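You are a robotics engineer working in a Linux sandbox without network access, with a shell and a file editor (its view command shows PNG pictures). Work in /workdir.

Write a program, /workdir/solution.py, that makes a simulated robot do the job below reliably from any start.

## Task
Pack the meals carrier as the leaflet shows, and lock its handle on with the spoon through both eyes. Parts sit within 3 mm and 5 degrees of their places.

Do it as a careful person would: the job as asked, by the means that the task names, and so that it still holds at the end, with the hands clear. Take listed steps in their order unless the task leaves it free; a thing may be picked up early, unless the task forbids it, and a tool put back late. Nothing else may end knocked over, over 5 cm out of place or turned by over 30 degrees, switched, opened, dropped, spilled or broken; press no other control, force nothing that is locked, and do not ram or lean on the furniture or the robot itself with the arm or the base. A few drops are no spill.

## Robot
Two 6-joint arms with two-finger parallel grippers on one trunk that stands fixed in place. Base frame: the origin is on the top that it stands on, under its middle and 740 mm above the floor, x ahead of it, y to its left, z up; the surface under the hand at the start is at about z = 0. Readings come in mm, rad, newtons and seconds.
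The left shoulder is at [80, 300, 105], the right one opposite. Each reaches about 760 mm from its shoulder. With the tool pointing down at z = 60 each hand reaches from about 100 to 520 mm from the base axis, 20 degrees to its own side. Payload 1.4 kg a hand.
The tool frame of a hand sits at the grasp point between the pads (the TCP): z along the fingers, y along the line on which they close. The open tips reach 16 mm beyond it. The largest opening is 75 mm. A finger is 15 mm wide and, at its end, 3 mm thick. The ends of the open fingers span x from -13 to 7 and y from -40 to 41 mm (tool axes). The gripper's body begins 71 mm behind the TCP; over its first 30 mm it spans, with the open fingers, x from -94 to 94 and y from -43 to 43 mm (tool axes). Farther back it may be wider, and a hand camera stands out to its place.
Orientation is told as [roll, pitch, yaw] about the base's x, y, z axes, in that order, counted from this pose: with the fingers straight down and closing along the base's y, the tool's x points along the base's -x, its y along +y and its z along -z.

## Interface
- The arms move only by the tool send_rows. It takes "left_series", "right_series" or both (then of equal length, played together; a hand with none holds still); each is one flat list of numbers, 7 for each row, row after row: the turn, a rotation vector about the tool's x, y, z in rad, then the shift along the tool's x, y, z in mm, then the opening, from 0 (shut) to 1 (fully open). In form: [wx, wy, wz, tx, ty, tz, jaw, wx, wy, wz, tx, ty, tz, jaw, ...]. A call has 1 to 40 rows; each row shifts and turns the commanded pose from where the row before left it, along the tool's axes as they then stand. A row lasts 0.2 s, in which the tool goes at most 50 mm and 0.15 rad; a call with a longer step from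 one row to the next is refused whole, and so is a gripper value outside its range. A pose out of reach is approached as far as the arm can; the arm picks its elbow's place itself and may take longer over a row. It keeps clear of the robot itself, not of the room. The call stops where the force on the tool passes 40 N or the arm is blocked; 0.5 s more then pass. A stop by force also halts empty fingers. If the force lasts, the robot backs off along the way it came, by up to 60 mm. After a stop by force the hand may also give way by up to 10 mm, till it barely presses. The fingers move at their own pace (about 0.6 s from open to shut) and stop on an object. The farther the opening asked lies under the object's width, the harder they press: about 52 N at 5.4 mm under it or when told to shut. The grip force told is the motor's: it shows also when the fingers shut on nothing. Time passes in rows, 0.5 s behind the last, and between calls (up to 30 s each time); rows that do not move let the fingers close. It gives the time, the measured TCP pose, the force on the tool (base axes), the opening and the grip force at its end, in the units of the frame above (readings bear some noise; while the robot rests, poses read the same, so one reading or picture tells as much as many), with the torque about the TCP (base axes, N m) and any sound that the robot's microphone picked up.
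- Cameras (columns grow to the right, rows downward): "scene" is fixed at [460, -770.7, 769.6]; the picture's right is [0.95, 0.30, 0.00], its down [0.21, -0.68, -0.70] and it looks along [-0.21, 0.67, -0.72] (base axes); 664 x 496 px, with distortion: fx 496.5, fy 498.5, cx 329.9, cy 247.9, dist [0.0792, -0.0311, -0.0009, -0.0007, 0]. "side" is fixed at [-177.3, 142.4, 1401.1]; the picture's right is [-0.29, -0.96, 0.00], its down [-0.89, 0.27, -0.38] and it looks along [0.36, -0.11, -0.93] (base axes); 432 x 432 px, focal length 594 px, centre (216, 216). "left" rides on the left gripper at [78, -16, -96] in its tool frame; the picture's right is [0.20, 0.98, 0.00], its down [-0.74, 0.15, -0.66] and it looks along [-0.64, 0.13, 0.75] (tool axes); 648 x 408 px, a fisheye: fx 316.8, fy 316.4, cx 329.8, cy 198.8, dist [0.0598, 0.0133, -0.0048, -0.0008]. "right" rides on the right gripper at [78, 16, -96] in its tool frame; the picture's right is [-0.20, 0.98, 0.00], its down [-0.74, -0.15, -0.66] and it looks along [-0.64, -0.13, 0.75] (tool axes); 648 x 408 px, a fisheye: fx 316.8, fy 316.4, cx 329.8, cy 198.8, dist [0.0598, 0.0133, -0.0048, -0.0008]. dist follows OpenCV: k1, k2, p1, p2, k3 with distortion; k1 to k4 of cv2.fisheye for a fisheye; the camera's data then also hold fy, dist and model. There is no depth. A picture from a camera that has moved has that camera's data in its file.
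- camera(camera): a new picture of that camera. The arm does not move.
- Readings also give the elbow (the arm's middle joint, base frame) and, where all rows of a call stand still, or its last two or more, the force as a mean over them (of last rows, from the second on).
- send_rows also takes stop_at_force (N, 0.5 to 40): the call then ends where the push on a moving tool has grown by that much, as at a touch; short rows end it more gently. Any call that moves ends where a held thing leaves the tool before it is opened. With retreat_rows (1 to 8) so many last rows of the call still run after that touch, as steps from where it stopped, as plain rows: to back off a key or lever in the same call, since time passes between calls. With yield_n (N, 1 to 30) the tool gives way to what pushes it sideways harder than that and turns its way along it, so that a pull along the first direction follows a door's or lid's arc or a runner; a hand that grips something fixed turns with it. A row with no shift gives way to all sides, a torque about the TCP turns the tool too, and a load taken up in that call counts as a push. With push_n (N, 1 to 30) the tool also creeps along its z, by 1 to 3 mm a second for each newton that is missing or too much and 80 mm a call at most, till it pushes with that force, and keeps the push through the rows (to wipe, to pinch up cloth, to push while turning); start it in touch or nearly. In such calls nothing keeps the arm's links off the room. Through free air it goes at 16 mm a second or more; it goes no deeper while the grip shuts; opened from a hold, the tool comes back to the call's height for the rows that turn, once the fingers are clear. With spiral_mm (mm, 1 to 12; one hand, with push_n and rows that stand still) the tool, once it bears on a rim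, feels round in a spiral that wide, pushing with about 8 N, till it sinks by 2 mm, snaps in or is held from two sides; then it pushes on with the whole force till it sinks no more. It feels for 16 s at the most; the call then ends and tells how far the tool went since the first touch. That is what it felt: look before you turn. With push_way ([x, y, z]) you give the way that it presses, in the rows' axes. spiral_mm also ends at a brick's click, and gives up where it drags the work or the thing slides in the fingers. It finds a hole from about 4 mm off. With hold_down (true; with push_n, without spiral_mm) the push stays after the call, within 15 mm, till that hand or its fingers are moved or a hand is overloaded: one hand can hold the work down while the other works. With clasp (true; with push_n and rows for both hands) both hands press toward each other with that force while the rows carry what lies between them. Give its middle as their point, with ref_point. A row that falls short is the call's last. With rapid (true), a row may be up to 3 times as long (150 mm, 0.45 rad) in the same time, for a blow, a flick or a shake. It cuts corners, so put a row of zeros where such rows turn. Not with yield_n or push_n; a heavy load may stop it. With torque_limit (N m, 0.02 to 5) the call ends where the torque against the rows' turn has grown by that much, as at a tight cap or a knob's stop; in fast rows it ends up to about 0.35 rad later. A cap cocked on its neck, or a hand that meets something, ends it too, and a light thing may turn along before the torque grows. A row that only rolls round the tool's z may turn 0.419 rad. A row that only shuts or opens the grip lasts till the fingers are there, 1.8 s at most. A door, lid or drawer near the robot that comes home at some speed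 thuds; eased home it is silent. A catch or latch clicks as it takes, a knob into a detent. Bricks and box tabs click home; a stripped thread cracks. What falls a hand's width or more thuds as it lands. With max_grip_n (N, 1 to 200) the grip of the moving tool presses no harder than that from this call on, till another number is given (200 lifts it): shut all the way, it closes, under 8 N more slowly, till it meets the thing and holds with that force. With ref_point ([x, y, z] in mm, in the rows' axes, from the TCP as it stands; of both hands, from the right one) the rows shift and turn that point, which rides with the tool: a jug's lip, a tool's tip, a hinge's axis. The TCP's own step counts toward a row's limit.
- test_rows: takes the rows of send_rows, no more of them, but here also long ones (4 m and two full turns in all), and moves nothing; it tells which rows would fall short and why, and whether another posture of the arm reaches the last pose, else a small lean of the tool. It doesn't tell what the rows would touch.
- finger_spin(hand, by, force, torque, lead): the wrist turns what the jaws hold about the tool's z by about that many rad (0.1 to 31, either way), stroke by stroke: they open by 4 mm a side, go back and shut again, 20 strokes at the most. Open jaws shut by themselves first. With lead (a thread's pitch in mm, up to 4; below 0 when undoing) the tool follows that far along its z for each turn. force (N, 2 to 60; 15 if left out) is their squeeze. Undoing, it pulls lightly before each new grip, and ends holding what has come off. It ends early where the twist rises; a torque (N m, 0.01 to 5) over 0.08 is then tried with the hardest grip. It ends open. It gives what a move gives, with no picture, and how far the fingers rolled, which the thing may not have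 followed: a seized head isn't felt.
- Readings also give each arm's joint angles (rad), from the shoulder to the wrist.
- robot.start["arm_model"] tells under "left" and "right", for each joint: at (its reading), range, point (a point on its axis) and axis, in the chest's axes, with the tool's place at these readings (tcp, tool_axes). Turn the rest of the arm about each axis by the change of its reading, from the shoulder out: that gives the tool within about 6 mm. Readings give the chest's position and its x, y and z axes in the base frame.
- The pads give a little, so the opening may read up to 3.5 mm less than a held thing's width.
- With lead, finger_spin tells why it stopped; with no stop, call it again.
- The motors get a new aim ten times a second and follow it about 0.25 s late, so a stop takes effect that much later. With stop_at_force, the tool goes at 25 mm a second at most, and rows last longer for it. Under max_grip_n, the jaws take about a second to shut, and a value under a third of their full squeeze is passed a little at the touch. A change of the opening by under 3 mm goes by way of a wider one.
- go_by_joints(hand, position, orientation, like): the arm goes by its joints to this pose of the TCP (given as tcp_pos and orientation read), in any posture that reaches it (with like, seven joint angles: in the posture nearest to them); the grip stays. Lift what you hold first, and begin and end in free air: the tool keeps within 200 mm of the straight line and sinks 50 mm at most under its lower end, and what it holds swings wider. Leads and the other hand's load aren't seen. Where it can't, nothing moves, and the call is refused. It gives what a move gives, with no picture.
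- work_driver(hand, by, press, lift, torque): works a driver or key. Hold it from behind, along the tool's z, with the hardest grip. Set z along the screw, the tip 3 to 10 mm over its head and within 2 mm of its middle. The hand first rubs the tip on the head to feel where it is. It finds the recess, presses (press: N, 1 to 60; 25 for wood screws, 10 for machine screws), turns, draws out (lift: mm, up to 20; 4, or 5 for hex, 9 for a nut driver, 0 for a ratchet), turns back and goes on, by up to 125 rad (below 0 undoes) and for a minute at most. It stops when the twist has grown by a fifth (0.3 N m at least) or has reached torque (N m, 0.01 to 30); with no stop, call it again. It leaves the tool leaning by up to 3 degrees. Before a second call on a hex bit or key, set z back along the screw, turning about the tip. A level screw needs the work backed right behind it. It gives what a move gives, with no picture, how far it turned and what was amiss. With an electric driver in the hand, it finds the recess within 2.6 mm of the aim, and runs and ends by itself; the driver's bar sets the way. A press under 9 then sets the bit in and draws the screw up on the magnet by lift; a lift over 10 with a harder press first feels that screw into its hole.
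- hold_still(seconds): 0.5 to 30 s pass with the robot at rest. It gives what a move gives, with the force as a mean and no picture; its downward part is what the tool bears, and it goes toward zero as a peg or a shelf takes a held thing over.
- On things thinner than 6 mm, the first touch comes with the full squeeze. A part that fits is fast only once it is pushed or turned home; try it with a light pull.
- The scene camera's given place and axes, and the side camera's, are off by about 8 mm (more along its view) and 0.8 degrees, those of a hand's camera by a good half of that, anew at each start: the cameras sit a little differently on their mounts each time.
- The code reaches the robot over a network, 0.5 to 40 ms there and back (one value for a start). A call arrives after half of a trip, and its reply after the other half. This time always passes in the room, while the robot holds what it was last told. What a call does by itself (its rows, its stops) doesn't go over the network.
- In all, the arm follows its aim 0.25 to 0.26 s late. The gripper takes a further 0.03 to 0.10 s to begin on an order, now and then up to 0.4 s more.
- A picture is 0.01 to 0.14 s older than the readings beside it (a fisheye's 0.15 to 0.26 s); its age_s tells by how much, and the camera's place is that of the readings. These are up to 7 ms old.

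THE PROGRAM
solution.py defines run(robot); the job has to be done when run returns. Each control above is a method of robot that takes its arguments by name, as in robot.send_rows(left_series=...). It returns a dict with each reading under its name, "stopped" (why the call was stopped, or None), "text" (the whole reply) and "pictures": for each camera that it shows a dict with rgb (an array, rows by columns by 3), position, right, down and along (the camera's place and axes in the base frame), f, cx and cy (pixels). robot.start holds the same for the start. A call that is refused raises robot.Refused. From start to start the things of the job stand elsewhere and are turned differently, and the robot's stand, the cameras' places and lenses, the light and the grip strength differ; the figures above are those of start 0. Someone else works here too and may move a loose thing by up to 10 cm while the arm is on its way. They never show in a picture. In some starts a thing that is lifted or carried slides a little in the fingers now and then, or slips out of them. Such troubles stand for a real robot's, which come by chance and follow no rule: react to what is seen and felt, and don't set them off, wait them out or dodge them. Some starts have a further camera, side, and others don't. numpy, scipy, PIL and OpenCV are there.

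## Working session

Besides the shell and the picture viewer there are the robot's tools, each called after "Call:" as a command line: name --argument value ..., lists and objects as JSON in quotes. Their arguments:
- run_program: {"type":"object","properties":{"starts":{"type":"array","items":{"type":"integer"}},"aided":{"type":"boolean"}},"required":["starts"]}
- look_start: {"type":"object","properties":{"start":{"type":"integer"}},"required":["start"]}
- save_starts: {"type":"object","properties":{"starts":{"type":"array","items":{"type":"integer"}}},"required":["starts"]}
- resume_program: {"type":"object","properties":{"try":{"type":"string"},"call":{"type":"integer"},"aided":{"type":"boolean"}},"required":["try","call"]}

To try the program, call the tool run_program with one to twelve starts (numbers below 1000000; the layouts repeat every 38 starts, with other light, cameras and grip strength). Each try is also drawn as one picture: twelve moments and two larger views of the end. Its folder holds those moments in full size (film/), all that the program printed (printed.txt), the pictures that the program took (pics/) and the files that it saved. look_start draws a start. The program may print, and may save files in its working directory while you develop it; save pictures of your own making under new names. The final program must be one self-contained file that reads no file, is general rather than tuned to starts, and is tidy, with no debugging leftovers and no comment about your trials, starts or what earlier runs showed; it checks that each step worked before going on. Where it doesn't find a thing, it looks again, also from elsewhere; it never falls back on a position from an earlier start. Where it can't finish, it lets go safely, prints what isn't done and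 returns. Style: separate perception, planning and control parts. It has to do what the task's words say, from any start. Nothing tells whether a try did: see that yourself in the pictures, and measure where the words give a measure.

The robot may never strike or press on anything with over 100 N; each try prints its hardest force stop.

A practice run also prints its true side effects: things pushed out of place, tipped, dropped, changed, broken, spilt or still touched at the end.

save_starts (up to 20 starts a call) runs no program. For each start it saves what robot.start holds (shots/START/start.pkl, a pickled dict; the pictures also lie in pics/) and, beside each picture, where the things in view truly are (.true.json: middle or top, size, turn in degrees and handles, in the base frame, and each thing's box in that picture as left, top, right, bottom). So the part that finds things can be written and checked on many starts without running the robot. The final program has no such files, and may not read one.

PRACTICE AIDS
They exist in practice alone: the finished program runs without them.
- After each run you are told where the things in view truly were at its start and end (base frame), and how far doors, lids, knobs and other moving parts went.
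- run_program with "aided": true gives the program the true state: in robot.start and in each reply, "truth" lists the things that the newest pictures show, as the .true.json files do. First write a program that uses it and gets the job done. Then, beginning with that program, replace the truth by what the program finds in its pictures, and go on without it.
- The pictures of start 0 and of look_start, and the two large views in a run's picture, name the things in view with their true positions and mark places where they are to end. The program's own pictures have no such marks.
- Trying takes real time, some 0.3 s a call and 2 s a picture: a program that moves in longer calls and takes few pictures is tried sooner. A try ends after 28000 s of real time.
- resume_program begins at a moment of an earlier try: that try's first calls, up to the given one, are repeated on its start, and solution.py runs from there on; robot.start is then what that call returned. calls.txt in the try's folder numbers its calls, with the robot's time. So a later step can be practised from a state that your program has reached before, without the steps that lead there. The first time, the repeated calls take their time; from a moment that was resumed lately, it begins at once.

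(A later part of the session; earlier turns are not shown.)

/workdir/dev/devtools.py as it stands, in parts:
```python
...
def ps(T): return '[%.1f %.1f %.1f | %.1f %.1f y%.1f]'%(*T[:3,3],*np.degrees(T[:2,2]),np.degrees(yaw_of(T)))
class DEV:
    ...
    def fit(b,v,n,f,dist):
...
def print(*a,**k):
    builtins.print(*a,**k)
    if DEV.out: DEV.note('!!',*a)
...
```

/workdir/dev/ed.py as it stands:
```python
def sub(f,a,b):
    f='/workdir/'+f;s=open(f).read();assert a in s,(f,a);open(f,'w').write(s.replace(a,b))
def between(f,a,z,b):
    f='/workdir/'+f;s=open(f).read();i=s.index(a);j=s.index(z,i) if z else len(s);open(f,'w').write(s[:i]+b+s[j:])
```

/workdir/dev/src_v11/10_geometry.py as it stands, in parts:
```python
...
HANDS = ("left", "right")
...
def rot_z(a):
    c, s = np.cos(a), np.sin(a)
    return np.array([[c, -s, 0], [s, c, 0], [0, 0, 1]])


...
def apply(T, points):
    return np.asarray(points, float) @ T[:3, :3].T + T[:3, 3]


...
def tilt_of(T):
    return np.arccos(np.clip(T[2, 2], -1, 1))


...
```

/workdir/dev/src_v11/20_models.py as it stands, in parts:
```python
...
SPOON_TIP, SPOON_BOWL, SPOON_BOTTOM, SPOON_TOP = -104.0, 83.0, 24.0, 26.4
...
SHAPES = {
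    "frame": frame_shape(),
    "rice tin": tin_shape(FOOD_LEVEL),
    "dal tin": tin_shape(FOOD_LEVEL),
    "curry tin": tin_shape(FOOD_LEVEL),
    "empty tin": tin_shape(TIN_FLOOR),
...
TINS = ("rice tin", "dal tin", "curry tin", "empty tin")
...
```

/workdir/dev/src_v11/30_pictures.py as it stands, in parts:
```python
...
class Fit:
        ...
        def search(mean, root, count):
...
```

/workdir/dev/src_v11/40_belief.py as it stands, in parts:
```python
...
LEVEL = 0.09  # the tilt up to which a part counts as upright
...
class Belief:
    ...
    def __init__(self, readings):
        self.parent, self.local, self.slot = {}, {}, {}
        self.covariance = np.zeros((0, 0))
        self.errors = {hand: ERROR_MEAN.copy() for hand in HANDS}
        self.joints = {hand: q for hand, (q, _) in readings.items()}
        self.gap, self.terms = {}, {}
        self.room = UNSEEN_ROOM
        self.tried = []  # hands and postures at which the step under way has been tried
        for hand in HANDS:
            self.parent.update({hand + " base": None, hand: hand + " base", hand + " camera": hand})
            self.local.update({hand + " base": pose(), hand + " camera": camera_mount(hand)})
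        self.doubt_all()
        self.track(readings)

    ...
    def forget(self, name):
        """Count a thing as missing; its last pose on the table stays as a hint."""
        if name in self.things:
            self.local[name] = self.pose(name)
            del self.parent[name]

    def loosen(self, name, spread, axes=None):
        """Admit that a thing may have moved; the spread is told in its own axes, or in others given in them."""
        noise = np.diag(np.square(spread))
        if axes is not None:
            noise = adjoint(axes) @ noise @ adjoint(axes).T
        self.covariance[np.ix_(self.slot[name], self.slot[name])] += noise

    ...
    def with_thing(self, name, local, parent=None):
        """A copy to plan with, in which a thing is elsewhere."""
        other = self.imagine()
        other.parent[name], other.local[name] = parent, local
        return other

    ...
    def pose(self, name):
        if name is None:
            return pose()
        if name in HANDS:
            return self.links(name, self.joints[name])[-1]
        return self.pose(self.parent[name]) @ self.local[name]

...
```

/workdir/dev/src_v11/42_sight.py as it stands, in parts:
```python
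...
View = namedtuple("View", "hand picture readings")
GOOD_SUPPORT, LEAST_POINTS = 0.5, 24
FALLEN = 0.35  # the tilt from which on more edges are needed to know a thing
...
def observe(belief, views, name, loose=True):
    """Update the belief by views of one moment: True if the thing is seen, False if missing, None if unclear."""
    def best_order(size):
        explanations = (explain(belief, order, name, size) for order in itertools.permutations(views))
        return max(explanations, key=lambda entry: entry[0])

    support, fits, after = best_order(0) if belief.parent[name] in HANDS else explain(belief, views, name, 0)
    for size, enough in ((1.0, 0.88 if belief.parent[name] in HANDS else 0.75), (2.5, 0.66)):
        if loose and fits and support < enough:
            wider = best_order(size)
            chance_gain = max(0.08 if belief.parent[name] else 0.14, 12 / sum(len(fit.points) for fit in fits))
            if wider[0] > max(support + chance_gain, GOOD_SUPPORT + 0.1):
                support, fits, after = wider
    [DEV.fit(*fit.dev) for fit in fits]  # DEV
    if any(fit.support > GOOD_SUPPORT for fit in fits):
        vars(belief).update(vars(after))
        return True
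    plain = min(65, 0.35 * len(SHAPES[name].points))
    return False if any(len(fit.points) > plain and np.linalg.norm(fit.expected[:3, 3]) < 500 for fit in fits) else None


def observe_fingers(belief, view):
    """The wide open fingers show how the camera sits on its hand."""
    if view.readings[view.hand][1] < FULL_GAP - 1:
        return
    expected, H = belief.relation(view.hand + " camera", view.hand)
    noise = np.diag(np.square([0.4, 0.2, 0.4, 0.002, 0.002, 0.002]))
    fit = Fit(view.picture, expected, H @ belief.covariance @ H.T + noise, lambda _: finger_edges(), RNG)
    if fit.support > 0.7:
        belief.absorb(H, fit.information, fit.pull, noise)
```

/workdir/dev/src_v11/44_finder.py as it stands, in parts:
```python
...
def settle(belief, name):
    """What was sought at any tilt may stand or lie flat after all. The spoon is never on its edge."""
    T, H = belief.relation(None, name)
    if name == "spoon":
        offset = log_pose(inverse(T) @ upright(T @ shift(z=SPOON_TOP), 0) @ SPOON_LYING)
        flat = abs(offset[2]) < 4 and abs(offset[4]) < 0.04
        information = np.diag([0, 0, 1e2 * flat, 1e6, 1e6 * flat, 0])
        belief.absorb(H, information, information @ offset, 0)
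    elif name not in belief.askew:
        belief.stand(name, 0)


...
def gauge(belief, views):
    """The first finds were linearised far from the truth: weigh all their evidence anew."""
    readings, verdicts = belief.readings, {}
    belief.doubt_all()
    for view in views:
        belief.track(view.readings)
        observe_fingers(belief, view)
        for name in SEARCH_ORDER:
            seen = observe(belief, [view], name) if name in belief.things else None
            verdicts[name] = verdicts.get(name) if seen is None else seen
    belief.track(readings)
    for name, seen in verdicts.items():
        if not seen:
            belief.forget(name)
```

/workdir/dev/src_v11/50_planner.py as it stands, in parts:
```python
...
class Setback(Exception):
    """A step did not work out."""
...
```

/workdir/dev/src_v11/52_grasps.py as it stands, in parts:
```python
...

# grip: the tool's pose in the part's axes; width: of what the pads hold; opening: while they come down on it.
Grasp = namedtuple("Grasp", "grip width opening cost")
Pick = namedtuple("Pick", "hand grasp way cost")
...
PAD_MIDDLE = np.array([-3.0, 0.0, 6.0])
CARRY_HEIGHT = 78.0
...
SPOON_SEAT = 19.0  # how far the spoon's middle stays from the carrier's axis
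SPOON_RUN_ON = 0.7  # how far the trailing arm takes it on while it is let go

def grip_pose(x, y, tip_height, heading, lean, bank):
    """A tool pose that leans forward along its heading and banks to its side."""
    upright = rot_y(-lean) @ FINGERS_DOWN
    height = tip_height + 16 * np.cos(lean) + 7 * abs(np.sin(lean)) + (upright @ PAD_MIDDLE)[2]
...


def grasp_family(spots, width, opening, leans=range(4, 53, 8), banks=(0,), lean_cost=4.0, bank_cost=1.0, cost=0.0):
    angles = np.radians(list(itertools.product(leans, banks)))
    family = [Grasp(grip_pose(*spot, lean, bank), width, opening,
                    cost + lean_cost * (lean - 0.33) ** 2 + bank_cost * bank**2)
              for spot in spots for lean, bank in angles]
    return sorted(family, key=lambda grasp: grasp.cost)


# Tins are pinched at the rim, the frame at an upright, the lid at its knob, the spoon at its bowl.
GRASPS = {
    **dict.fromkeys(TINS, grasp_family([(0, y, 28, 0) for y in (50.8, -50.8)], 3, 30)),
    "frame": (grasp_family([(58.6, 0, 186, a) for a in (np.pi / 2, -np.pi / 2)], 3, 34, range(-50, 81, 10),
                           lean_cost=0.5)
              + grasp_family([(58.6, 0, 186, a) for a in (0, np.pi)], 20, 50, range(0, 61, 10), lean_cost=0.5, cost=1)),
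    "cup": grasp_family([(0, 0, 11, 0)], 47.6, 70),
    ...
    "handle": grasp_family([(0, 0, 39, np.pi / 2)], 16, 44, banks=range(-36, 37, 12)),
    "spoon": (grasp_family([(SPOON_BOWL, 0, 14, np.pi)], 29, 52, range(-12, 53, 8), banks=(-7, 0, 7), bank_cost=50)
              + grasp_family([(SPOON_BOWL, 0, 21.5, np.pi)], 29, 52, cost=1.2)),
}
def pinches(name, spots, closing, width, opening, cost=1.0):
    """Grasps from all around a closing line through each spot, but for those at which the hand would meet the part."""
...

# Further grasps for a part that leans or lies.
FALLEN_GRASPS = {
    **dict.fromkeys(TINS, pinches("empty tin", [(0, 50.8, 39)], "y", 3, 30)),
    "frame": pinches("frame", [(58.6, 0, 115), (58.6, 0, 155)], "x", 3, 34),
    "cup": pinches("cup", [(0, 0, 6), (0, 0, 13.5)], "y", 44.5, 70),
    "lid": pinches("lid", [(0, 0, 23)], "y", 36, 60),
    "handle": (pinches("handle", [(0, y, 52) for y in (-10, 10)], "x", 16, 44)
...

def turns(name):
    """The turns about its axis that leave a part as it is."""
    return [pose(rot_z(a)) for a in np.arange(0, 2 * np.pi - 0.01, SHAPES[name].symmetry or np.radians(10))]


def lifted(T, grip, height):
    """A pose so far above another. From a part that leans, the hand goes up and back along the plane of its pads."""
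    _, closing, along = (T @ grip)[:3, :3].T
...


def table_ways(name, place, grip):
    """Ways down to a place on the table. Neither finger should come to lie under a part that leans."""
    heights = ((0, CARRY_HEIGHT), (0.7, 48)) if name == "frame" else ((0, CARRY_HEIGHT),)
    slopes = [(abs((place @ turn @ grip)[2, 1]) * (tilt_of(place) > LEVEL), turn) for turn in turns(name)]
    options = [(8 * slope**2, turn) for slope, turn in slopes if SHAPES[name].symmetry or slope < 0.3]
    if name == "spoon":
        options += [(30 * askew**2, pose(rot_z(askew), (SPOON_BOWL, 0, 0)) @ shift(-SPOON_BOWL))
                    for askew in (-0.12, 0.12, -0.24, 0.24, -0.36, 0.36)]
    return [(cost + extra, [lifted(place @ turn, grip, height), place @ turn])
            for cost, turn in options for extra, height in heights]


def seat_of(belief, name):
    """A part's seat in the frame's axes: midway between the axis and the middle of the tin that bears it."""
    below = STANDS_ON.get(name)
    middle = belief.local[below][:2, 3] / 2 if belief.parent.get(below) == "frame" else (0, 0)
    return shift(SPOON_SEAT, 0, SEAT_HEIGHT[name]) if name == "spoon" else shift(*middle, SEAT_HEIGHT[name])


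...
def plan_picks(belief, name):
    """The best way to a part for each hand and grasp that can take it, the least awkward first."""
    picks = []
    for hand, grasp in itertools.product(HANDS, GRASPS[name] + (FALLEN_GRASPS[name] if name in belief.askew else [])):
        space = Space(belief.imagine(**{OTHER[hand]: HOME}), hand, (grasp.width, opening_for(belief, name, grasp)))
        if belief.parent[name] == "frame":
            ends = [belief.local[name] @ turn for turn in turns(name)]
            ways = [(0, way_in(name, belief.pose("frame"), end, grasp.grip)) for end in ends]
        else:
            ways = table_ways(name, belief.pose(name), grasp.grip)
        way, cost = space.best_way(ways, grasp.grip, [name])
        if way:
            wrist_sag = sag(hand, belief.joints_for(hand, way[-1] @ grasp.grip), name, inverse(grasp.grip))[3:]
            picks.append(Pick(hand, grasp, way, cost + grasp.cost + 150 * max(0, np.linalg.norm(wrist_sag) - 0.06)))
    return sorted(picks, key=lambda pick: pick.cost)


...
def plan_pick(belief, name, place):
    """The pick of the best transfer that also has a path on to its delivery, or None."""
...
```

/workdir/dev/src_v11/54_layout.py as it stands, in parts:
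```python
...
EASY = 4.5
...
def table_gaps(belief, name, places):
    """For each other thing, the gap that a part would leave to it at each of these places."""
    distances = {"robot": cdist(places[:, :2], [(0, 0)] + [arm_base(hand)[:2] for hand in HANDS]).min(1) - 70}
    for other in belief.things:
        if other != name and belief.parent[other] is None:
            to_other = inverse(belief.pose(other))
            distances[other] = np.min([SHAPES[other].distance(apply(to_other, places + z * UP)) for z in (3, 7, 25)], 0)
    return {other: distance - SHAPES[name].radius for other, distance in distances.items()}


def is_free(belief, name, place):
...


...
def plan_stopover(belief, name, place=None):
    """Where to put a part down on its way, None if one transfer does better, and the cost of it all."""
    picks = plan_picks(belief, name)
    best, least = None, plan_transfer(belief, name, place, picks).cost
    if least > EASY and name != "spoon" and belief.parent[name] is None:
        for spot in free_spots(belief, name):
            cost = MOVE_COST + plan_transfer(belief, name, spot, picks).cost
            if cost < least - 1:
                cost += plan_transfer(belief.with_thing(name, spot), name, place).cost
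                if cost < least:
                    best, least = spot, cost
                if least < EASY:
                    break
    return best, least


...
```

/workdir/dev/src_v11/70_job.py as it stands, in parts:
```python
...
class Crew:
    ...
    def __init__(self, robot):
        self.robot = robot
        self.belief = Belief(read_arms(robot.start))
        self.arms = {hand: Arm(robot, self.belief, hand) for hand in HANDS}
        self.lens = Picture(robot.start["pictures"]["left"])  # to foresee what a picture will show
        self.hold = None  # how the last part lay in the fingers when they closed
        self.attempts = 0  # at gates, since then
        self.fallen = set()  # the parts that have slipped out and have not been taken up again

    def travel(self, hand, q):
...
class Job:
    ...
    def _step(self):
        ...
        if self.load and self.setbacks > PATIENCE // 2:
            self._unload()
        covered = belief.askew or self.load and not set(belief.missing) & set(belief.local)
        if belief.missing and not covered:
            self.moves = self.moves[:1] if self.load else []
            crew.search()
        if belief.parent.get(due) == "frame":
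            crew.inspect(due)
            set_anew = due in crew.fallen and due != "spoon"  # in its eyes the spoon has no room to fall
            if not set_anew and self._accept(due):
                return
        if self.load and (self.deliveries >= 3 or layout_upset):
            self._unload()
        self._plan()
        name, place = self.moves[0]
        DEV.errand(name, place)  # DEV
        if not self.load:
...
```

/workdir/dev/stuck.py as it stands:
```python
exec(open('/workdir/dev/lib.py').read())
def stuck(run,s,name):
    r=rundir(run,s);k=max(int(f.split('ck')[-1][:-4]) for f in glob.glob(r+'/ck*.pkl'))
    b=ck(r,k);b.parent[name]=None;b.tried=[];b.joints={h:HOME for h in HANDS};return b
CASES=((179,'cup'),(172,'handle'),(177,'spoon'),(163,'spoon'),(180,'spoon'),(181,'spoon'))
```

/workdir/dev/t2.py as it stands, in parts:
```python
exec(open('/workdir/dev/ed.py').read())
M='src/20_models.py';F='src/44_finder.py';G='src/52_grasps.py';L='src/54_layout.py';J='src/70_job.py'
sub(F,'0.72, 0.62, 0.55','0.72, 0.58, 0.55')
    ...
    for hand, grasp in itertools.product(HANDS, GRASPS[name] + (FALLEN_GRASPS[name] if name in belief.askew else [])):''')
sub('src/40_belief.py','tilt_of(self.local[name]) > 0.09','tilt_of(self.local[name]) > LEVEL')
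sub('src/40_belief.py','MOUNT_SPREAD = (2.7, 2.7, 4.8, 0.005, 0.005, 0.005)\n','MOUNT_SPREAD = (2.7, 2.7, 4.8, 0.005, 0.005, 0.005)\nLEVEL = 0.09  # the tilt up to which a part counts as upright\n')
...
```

```bash
cd /workdir && export OMP_NUM_THREADS=1 OPENBLAS_NUM_THREADS=1 && python - <<'E'
exec(open('dev/ed.py').read())
G='src/52_grasps.py';J='src/70_job.py'
between(G,'# Further grasps for a part','def turns(','''# Further grasps for a part that leans, lies or has got to an awkward place.
SPARE_GRASPS = {
    **dict.fromkeys(TINS, pinches("empty tin", [(0, 50.8, 39)], "y", 3, 30)),
    "frame": pinches("frame", [(58.6, 0, 115), (58.6, 0, 155)], "x", 3, 34),
    "cup": (pinches("cup", [(0, 0, 6), (0, 0, 13.5)], "y", 44.5, 70)
            + grasp_family([(0, y, 21, 0) for y in (23.3, -23.3)], 2, 16, range(-20, 61, 10), cost=4)),
    "lid": pinches("lid", [(0, 0, 23)], "y", 36, 60),
    "handle": (pinches("handle", [(0, y, 52) for y in (-10, 10)], "x", 16, 44)
               + pinches("handle", [(48, 0, 1.5)], "y", 32, 56)
               + pinches("handle", [(40, y, 1.5) for y in (-8, 8)], "z", 3, 26, cost=2)
               + grasp_family([(0, 0, 39, np.pi / 2)], 16, 28, banks=(-48, -36, 36, 48), cost=2)),
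    "spoon": grasp_family([(20, 0, 22.5, a) for a in (0, np.pi)], 9, 30, range(-12, 53, 8), cost=1),
}


''')
between(G,'def table_ways(','def seat_of(','''def table_ways(name, place, grip, slews=()):
    """Ways down to a place on the table. Neither finger should come to lie under a part that leans."""
    heights = ((0, CARRY_HEIGHT), (0.7, 48)) if name == "frame" else ((0, CARRY_HEIGHT),)
    slopes = [(abs((place @ turn @ grip)[2, 1]) * (tilt_of(place) > LEVEL), turn) for turn in turns(name)]
    options = [(8 * slope**2, turn) for slope, turn in slopes if SHAPES[name].symmetry or slope < 0.3]
    pads = apply(grip, PAD_MIDDLE)
    options += [(30 * slew**2, pose(rot_z(slew), pads) @ pose(p=-pads)) for slew in slews]
    return [(cost + extra, [lifted(place @ turn, grip, height), place @ turn])
            for cost, turn in options for extra, height in heights]


''')
sub(G,'''# grip: the tool's pose in the part's axes; width: of what the pads hold; opening: while they come down on it.
Grasp = namedtuple("Grasp", "grip width opening cost")''','''# grip: the tool's pose in the part's axes; width: of what the pads hold; opening: while they come down on it;
# slews: turns about the upright by which the hand may also be off.
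Grasp = namedtuple("Grasp", "grip width opening cost slews", defaults=[()])''')
between(G,'def grasp_family(','# Tins are pinched','''def grasp_family(spots, width, opening, leans=range(4, 53, 8), banks=(0,), slews=(), lean_cost=4, bank_cost=1, cost=0):
    angles = np.radians(list(itertools.product(leans, banks)))
    family = [Grasp(grip_pose(*spot, lean, bank), width, opening,
                    cost + lean_cost * (lean - 0.33) ** 2 + bank_cost * bank**2, slews)
              for spot in spots for lean, bank in angles]
    return sorted(family, key=lambda grasp: grasp.cost)


''')
sub(G,'''    "spoon": (grasp_family([(SPOON_BOWL, 0, 14, np.pi)], 29, 52, range(-12, 53, 8), banks=(-7, 0, 7), bank_cost=50)
              + grasp_family([(SPOON_BOWL, 0, 21.5, np.pi)], 29, 52, cost=1.2)),''','''    "spoon": (grasp_family([(SPOON_BOWL, 0, 14, np.pi)], 29, 52, range(-12, 53, 8), (-7, 0, 7), SLEWS, bank_cost=50)
              + grasp_family([(SPOON_BOWL, 0, 21.5, np.pi)], 29, 52, slews=SLEWS, cost=1.2)),''')
sub(G,'''SPOON_RUN_ON = 0.7''','''SLEWS = (-0.12, 0.12, -0.24, 0.24, -0.36, 0.36)
SPOON_RUN_ON = 0.7''')
sub(G,'''    picks = []
    for hand, grasp in itertools.product(HANDS, GRASPS[name] + (FALLEN_GRASPS[name] if name in belief.askew else [])):''','''    picks, awkward = [], name in belief.askew or name in belief.strays and belief.parent[name] is None
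    for hand, grasp in itertools.product(HANDS, GRASPS[name] + (SPARE_GRASPS[name] if awkward else [])):''')
sub(G,'ways = table_ways(name, belief.pose(name), grasp.grip)','ways = table_ways(name, belief.pose(name), grasp.grip, grasp.slews)')
sub('src/40_belief.py','''        self.tried = []  # hands''','''        self.strays = set()  # the parts that have slipped out or could not be got at, till they are taken up
        self.tried = []  # hands''')
sub('src/40_belief.py','''        other.parent[name], other.local[name] = parent, local
''','''        other.parent[name], other.local[name], other.strays = parent, local, self.strays - {name}
''')
sub(J,'''        self.fallen = set()  # the parts that have slipped out and have not been taken up again
''','')
sub(J,'self.fallen','belief.strays');sub(J,'crew.fallen','belief.strays')
sub(J,'''            belief.forget(name)
            raise Setback(f"no hand can bring''','''            belief.forget(name)
            belief.strays.add(name)
            raise Setback(f"no hand can bring''')
L='src/54_layout.py'
sub(L,'''        if other != name and belief.parent[other] is None:''','''        if other != name and belief.parent[other] is None and (name, other) != ("spoon", "rest"):''')
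sub(L,'''    if least > EASY and name != "spoon" and belief.parent[name] is None:''','''    if least > EASY and (name != "spoon" or name in belief.strays) and belief.parent[name] is None:''')
sub('src/44_finder.py','flat = abs(offset[2]) < 4 and','flat = offset[2] > -4 and')
E
sed -i 's/FALLEN_GRASPS/SPARE_GRASPS/' dev/righttest.py
cat > dev/t.py <<'E'
exec(open('/workdir/dev/stuck.py').read())
for s,n in CASES:
    b=stuck(28,s,n);b.strays={n}
    if n=='spoon': b.loosen(n,(3,3,3,.05,.05,.01));settle(b,n)
    print(s,n,ps(b.pose(n)));t=time.time()
    sp,c=plan_stopover(b,n);p=plan_pick(b,n,sp);print('  ',sp is not None and ps(sp),c,p and (p.hand,p.grasp.width,p.cost),sp is not None and is_free(b,n,sp),'%.1fs'%(time.time()-t))
E
python dev/t.py; awk 'length>120 && !/# DEV$/' src/*.py; grep -n "SPOON_SEAT = \|^SLEWS\|^SPOON_RUN" src/52_grasps.py
```

```text
179 cup [383.5 42.3 0.0 | 0.0 0.0 y0.0]
   False 7.7086165489765275 ('left', 2, np.float64(5.916468968604821)) False 5.9s
172 handle [269.4 134.6 0.0 | 0.0 0.0 y111.0]
   False inf None False 1.1s
177 spoon [243.6 -206.2 -21.8 | 1.1 0.6 y-152.2]
   [454.7 -197.0 0.0 | 0.0 0.0 y-102.1] 11.601233625512734 ('right', 9, np.float64(6.81837684462262)) True 0.7s
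163 spoon [238.6 -118.9 -21.8 | 0.7 1.0 y-127.0]
   [492.7 -262.3 0.0 | 0.0 0.0 y95.0] 18.743851181536563 ('right', 9, np.float64(6.820812414709998)) True 0.7s
180 spoon [399.3 -125.4 -21.8 | 0.3 1.2 y-102.4]
   False 7.133675055791588 ('right', 29, np.float64(7.127749177365174)) False 0.6s
181 spoon [332.8 -73.2 -21.8 | 0.8 0.9 y-133.7]
   False 6.08532029262968 ('right', 29, np.float64(6.062387685210085)) False 0.7s
22:SPOON_SEAT = 19.0  # how far the spoon's middle stays from the carrier's axis
23:SLEWS = (-0.12, 0.12, -0.24, 0.24, -0.36, 0.36)
24:SPOON_RUN_ON = 0.7  # how far the trailing arm takes it on while it is let go
```

```bash
cd /workdir && export OMP_NUM_THREADS=1 OPENBLAS_NUM_THREADS=1 && cat > dev/t.py <<'E'
exec(open('/workdir/dev/stuck.py').read())
b=stuck(28,172,'handle');n='handle';b.strays={n}
print(ps(b.pose('frame')))
P=plan_picks(b,n);print([(p.hand,p.cost) for p in P])
for G in (grasp_family([(0, 0, 39, np.pi / 2)], 16, 28, range(-40,61,10),banks=range(-60, 61, 12)),grasp_family([(0, y, 39, np.pi / 2) for y in (-12,12)], 16, 28, range(-20,61,10),banks=(-48,-32,32,48)),grasp_family([(0, 0, 39, 0)], 46, 70, range(-60,61,10))):
    SPARE_GRASPS[n]=G;P=plan_picks(b,n);print([(p.hand[0],round(float(p.cost),1),apply(p.grasp.grip,PAD_MIDDLE)[1].round(),int(np.degrees(np.arcsin((p.way[-1]@p.grasp.grip)[2,0]))),int(np.degrees(np.arcsin((p.way[-1]@p.grasp.grip)[2,1])))) for p in P[:8]],plan_stopover(b,n)[1])
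E
python dev/t.py
```

```text
[181.0 98.5 0.0 | -0.0 0.0 y-101.3]
[]
[('l', 2.2, np.float64(0.0), 4, -59), ('l', 2.2, np.float64(0.0), 0, -59), ('r', 2.5, np.float64(0.0), 0, 59), ('l', 2.6, np.float64(0.0), 13, -48), ('r', 2.7, np.float64(0.0), 4, 59), ('l', 2.9, np.float64(0.0), 9, -59), ('r', 3.7, np.float64(0.0), 6, 48), ('l', 4.1, np.float64(0.0), 19, -48)] 3.4255444400685735
[('l', 2.6, np.float64(12.0), 13, -48), ('l', 3.1, np.float64(-12.0), 13, -48), ('l', 3.1, np.float64(12.0), 6, -48), ('r', 3.2, np.float64(12.0), 6, 48), ('l', 3.8, np.float64(-12.0), 6, -48), ('r', 4.3, np.float64(-12.0), 6, 48), ('r', 4.9, np.float64(-12.0), 13, 48), ('l', 5.5, np.float64(12.0), 16, -32)] 3.5293048030778995
[] inf
```

```bash
cd /workdir && export OMP_NUM_THREADS=1 OPENBLAS_NUM_THREADS=1 && python - <<'E'
exec(open('dev/ed.py').read())
sub('src/52_grasps.py','16, 28, banks=(-48, -36, 36, 48), cost=2)','16, 28, range(-20, 21, 10), (-60, -48, 48, 60), cost=2)')
E
cat > dev/t.py <<'E'
exec(open('/workdir/dev/stuck.py').read())
b=stuck(28,172,'handle');n='handle';b.strays={n}
sp,c=plan_stopover(b,n);print(sp is not None and ps(sp),c,plan_pick(b,n,sp).cost)
E
python dev/t.py; for s in 168 169 172 163 176 177; do echo == $s; grep -B12 "does not show\|has moved" runs/028_start$s/trace.txt | grep -v "step\|gate" | tail -5 | cut -c1-130; done
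```

```text
False 5.425544440068574 4.509923165847974
== 168
 276    #44 l frame     n132 sup 0.91 z1.8 d 0.8/0.3 W[421.1 199.2 -0.1 | -0.1 -0.0 y45.7] 
 276    #44 l empty tin n84 sup 0.78 z2.4 d 0.7/0.3 W[221.2 -171.8 -0.2 | -0.0 -0.2 y0.0] 
 276    #44 l cup       n104 sup 0.77 z0.6 d 0.1/0.1 W[303.3 114.3 -0.0 | -0.0 -0.1 y0.0] 
 279    #45 l dal tin   n139 sup 0.08 z0.6 d 0.9/0.2 W[164.4 94.1 -0.3 | 0.1 -0.1 y-0.0] 
 279 !! Setback: the dal tin does not show where it should be
== 169
 179 == ck1 call 101
 179 ERRAND dal tin seat
 188    #28 r dal tin   n84 sup 0.63 z1.2 d 2.5/0.3 W[315.2 -0.9 -0.4 | 0.1 -0.1 y0.0] 
 188    #28 r frame     n216 sup 0.49 z1.4 d 1.2/0.2 W[305.4 156.1 -0.4 | -0.1 0.1 y52.7] 
 188 !! Setback: the frame does not show where it should be
== 172
 417    #72 r empty tin n102 sup 0.96 z0.6 d 0.3/0.1 W[273.8 -372.2 -0.0 | 0.0 0.0 y0.0] 
 417    #72 r spoon     n110 sup 0.87 z0.3 d 0.4/0.9 W[368.0 -181.5 0.0 | -0.9 0.0 y-91.8] 
 417    #72 r rest      n75 sup 0.79 z1.6 d 0.7/0.1 W[368.1 -179.0 -0.1 | -0.0 -0.0 y88.0] 
 421    #73 r empty tin n140 sup 0.88 z3.6 d 52.8/0.1 W[326.0 -363.8 0.0 | 0.0 -0.0 y0.0] DIST2.5
 421 !! Setback: the empty tin has moved
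== 163
 482    #85 l curry tin n134 sup 0.76 z1.1 d 0.3/0.2 W[278.3 337.4 0.0 | 0.1 0.0 y0.0] 
 485 left grip 4.2
 492    #86 l curry tin n121 sup 0.13 z4.2 d 15.5/11.8 W[289.8 329.9 73.9 | -10.0 7.6 y1.9] 
 492 !! Setback: the curry tin does not show where it should be
== 176
 681 ERRAND handle seat
 688    #134 l handle    n111 sup 0.98 z2.5 d 14.8/0.3 W[415.3 151.1 0.0 | 0.0 0.0 y101.1] DIST1.0
 688    #134 l frame     n31 sup 0.95 z1.8 d 1.7/0.3 W[329.5 30.6 -0.1 | 0.0 0.1 y56.4] 
 688    #134 l leaflet   n82 sup 0.99 z3.9 d 2.6/0.3 W[591.7 -41.0 0.3 | -0.2 0.1 y-89.5] 
 688 !! Setback: the handle has moved
== 177
 534 TRUE [] ASKEW []
 534 ERRAND cup seat
 541    #92 r cup       n104 sup 0.69 z1.2 d 1.2/0.2 W[243.2 -416.7 0.1 | 0.0 -0.0 y0.0] 
 545    #93 r cup       n104 sup 0.72 z3.7 d 53.5/0.2 W[281.3 -379.4 0.0 | 0.0 0.0 y-0.0] DIST2.5
 545 !! Setback: the cup has moved
```

```bash
cd /workdir && python - <<'E'
import glob,re
for f in sorted(glob.glob('runs/02[2-8]_*/trace.txt')):
    L=open(f).read().splitlines()
    for i,l in enumerate(L):
        m=re.search('the (.*) does not show',l)
        if m:
            n=m.group(1);t=l.split()[0]
            prev=[x for x in L[max(0,i-14):i] if ' #' in x and ' %s '%n in x and x.split()[0]==t]
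            nxt=[x for x in L[i:i+200] if 'FOUND' in x][:1]
            w=re.findall(r'W\[(\S+) (\S+) (\S+)',' '.join(prev))
            fo=re.findall(re.escape(n[:5])+r'\((-?\d+),(-?\d+)',nxt[0]) if nxt else []
            d=round(((float(w[-1][0])-int(fo[0][0]))**2+(float(w[-1][1])-int(fo[0][1]))**2)**.5) if w and fo else None
            print(f[5:8],f.split('start')[1][:-10],n,[re.search(r'n\d+ sup \S+',x).group(0).replace(' sup','') for x in prev if 'sup' in x],'z',w and w[-1][2],'moved',d,end=' || ')
E
```

```text
023 136 frame ['n86 0.00'] z 0.0 moved 87 || 023 148 cup ['n104 0.00'] z -0.0 moved 79 || 025 152 rice tin ['n152 0.11'] z -2.3 moved 88 || 025 154 lid ['n90 0.04'] z -0.0 moved 83 || 025 157 rice tin ['n150 0.20'] z 0.5 moved 94 || 026 163 handle ['n106 0.10'] z 51.1 moved None || 027 107 frame ['n78 0.13'] z -0.7 moved 84 || 027 169 empty tin [] z [] moved None || 027 171 lid ['n43 0.49'] z 0.2 moved 3 || 027 171 lid ['n66 0.45'] z -0.7 moved 5 || 027 171 lid ['n71 0.47'] z 0.9 moved 4 || 027 177 handle ['n207 0.22'] z 50.2 moved 388 || 028 163 curry tin ['n121 0.13'] z 73.9 moved 24 || 028 168 dal tin ['n139 0.08'] z -0.3 moved 97 || 028 169 frame ['n216 0.49'] z -0.4 moved 1 || 
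```

```bash
cd /workdir && python - <<'E'
exec(open('dev/ed.py').read())
S='src/42_sight.py'
sub(S,'GOOD_SUPPORT, LEAST_POINTS = 0.5, 24','GOOD_SUPPORT, POOR_SUPPORT, LEAST_POINTS = 0.5, 0.35, 24')
between(S,'    plain = min(65','\n\ndef observe_fingers','''    plenty = min(65, 0.35 * len(SHAPES[name].points))
    plain = [fit for fit in fits if len(fit.points) > plenty and np.linalg.norm(fit.expected[:3, 3]) < 500]
    return False if any(fit.support < POOR_SUPPORT for fit in plain) else None
''')
E
sed -n 88,118p src/42_sight.py; cp -r src dev/src_v12; python build.py final && python dev/unused.py; python build.py dev
```

```text
def observe(belief, views, name, loose=True):
    """Update the belief by views of one moment: True if the thing is seen, False if missing, None if unclear."""
    def best_order(size):
        explanations = (explain(belief, order, name, size) for order in itertools.permutations(views))
        return max(explanations, key=lambda entry: entry[0])

    support, fits, after = best_order(0) if belief.parent[name] in HANDS else explain(belief, views, name, 0)
    for size, enough in ((1.0, 0.88 if belief.parent[name] in HANDS else 0.75), (2.5, 0.66)):
        if loose and fits and support < enough:
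            wider = best_order(size)
            chance_gain = max(0.08 if belief.parent[name] else 0.14, 12 / sum(len(fit.points) for fit in fits))
            if wider[0] > max(support + chance_gain, GOOD_SUPPORT + 0.1):
                support, fits, after = wider
    [DEV.fit(*fit.dev) for fit in fits]  # DEV
    if any(fit.support > GOOD_SUPPORT for fit in fits):
        vars(belief).update(vars(after))
        return True
    plenty = min(65, 0.35 * len(SHAPES[name].points))
    plain = [fit for fit in fits if len(fit.points) > plenty and np.linalg.norm(fit.expected[:3, 3]) < 500]
    return False if any(fit.support < POOR_SUPPORT for fit in plain) else None


def observe_fingers(belief, view):
    """The wide open fingers show how the camera sits on its hand."""
    if view.readings[view.hand][1] < FULL_GAP - 1:
        return
    expected, H = belief.relation(view.hand + " camera", view.hand)
    noise = np.diag(np.square([0.4, 0.2, 0.4, 0.002, 0.002, 0.002]))
    fit = Fit(view.picture, expected, H @ belief.covariance @ H.T + noise, lambda _: finger_edges(), RNG)
    if fit.support > 0.7:
final 2608 lines
unused ['run']
dev 2716 lines
```

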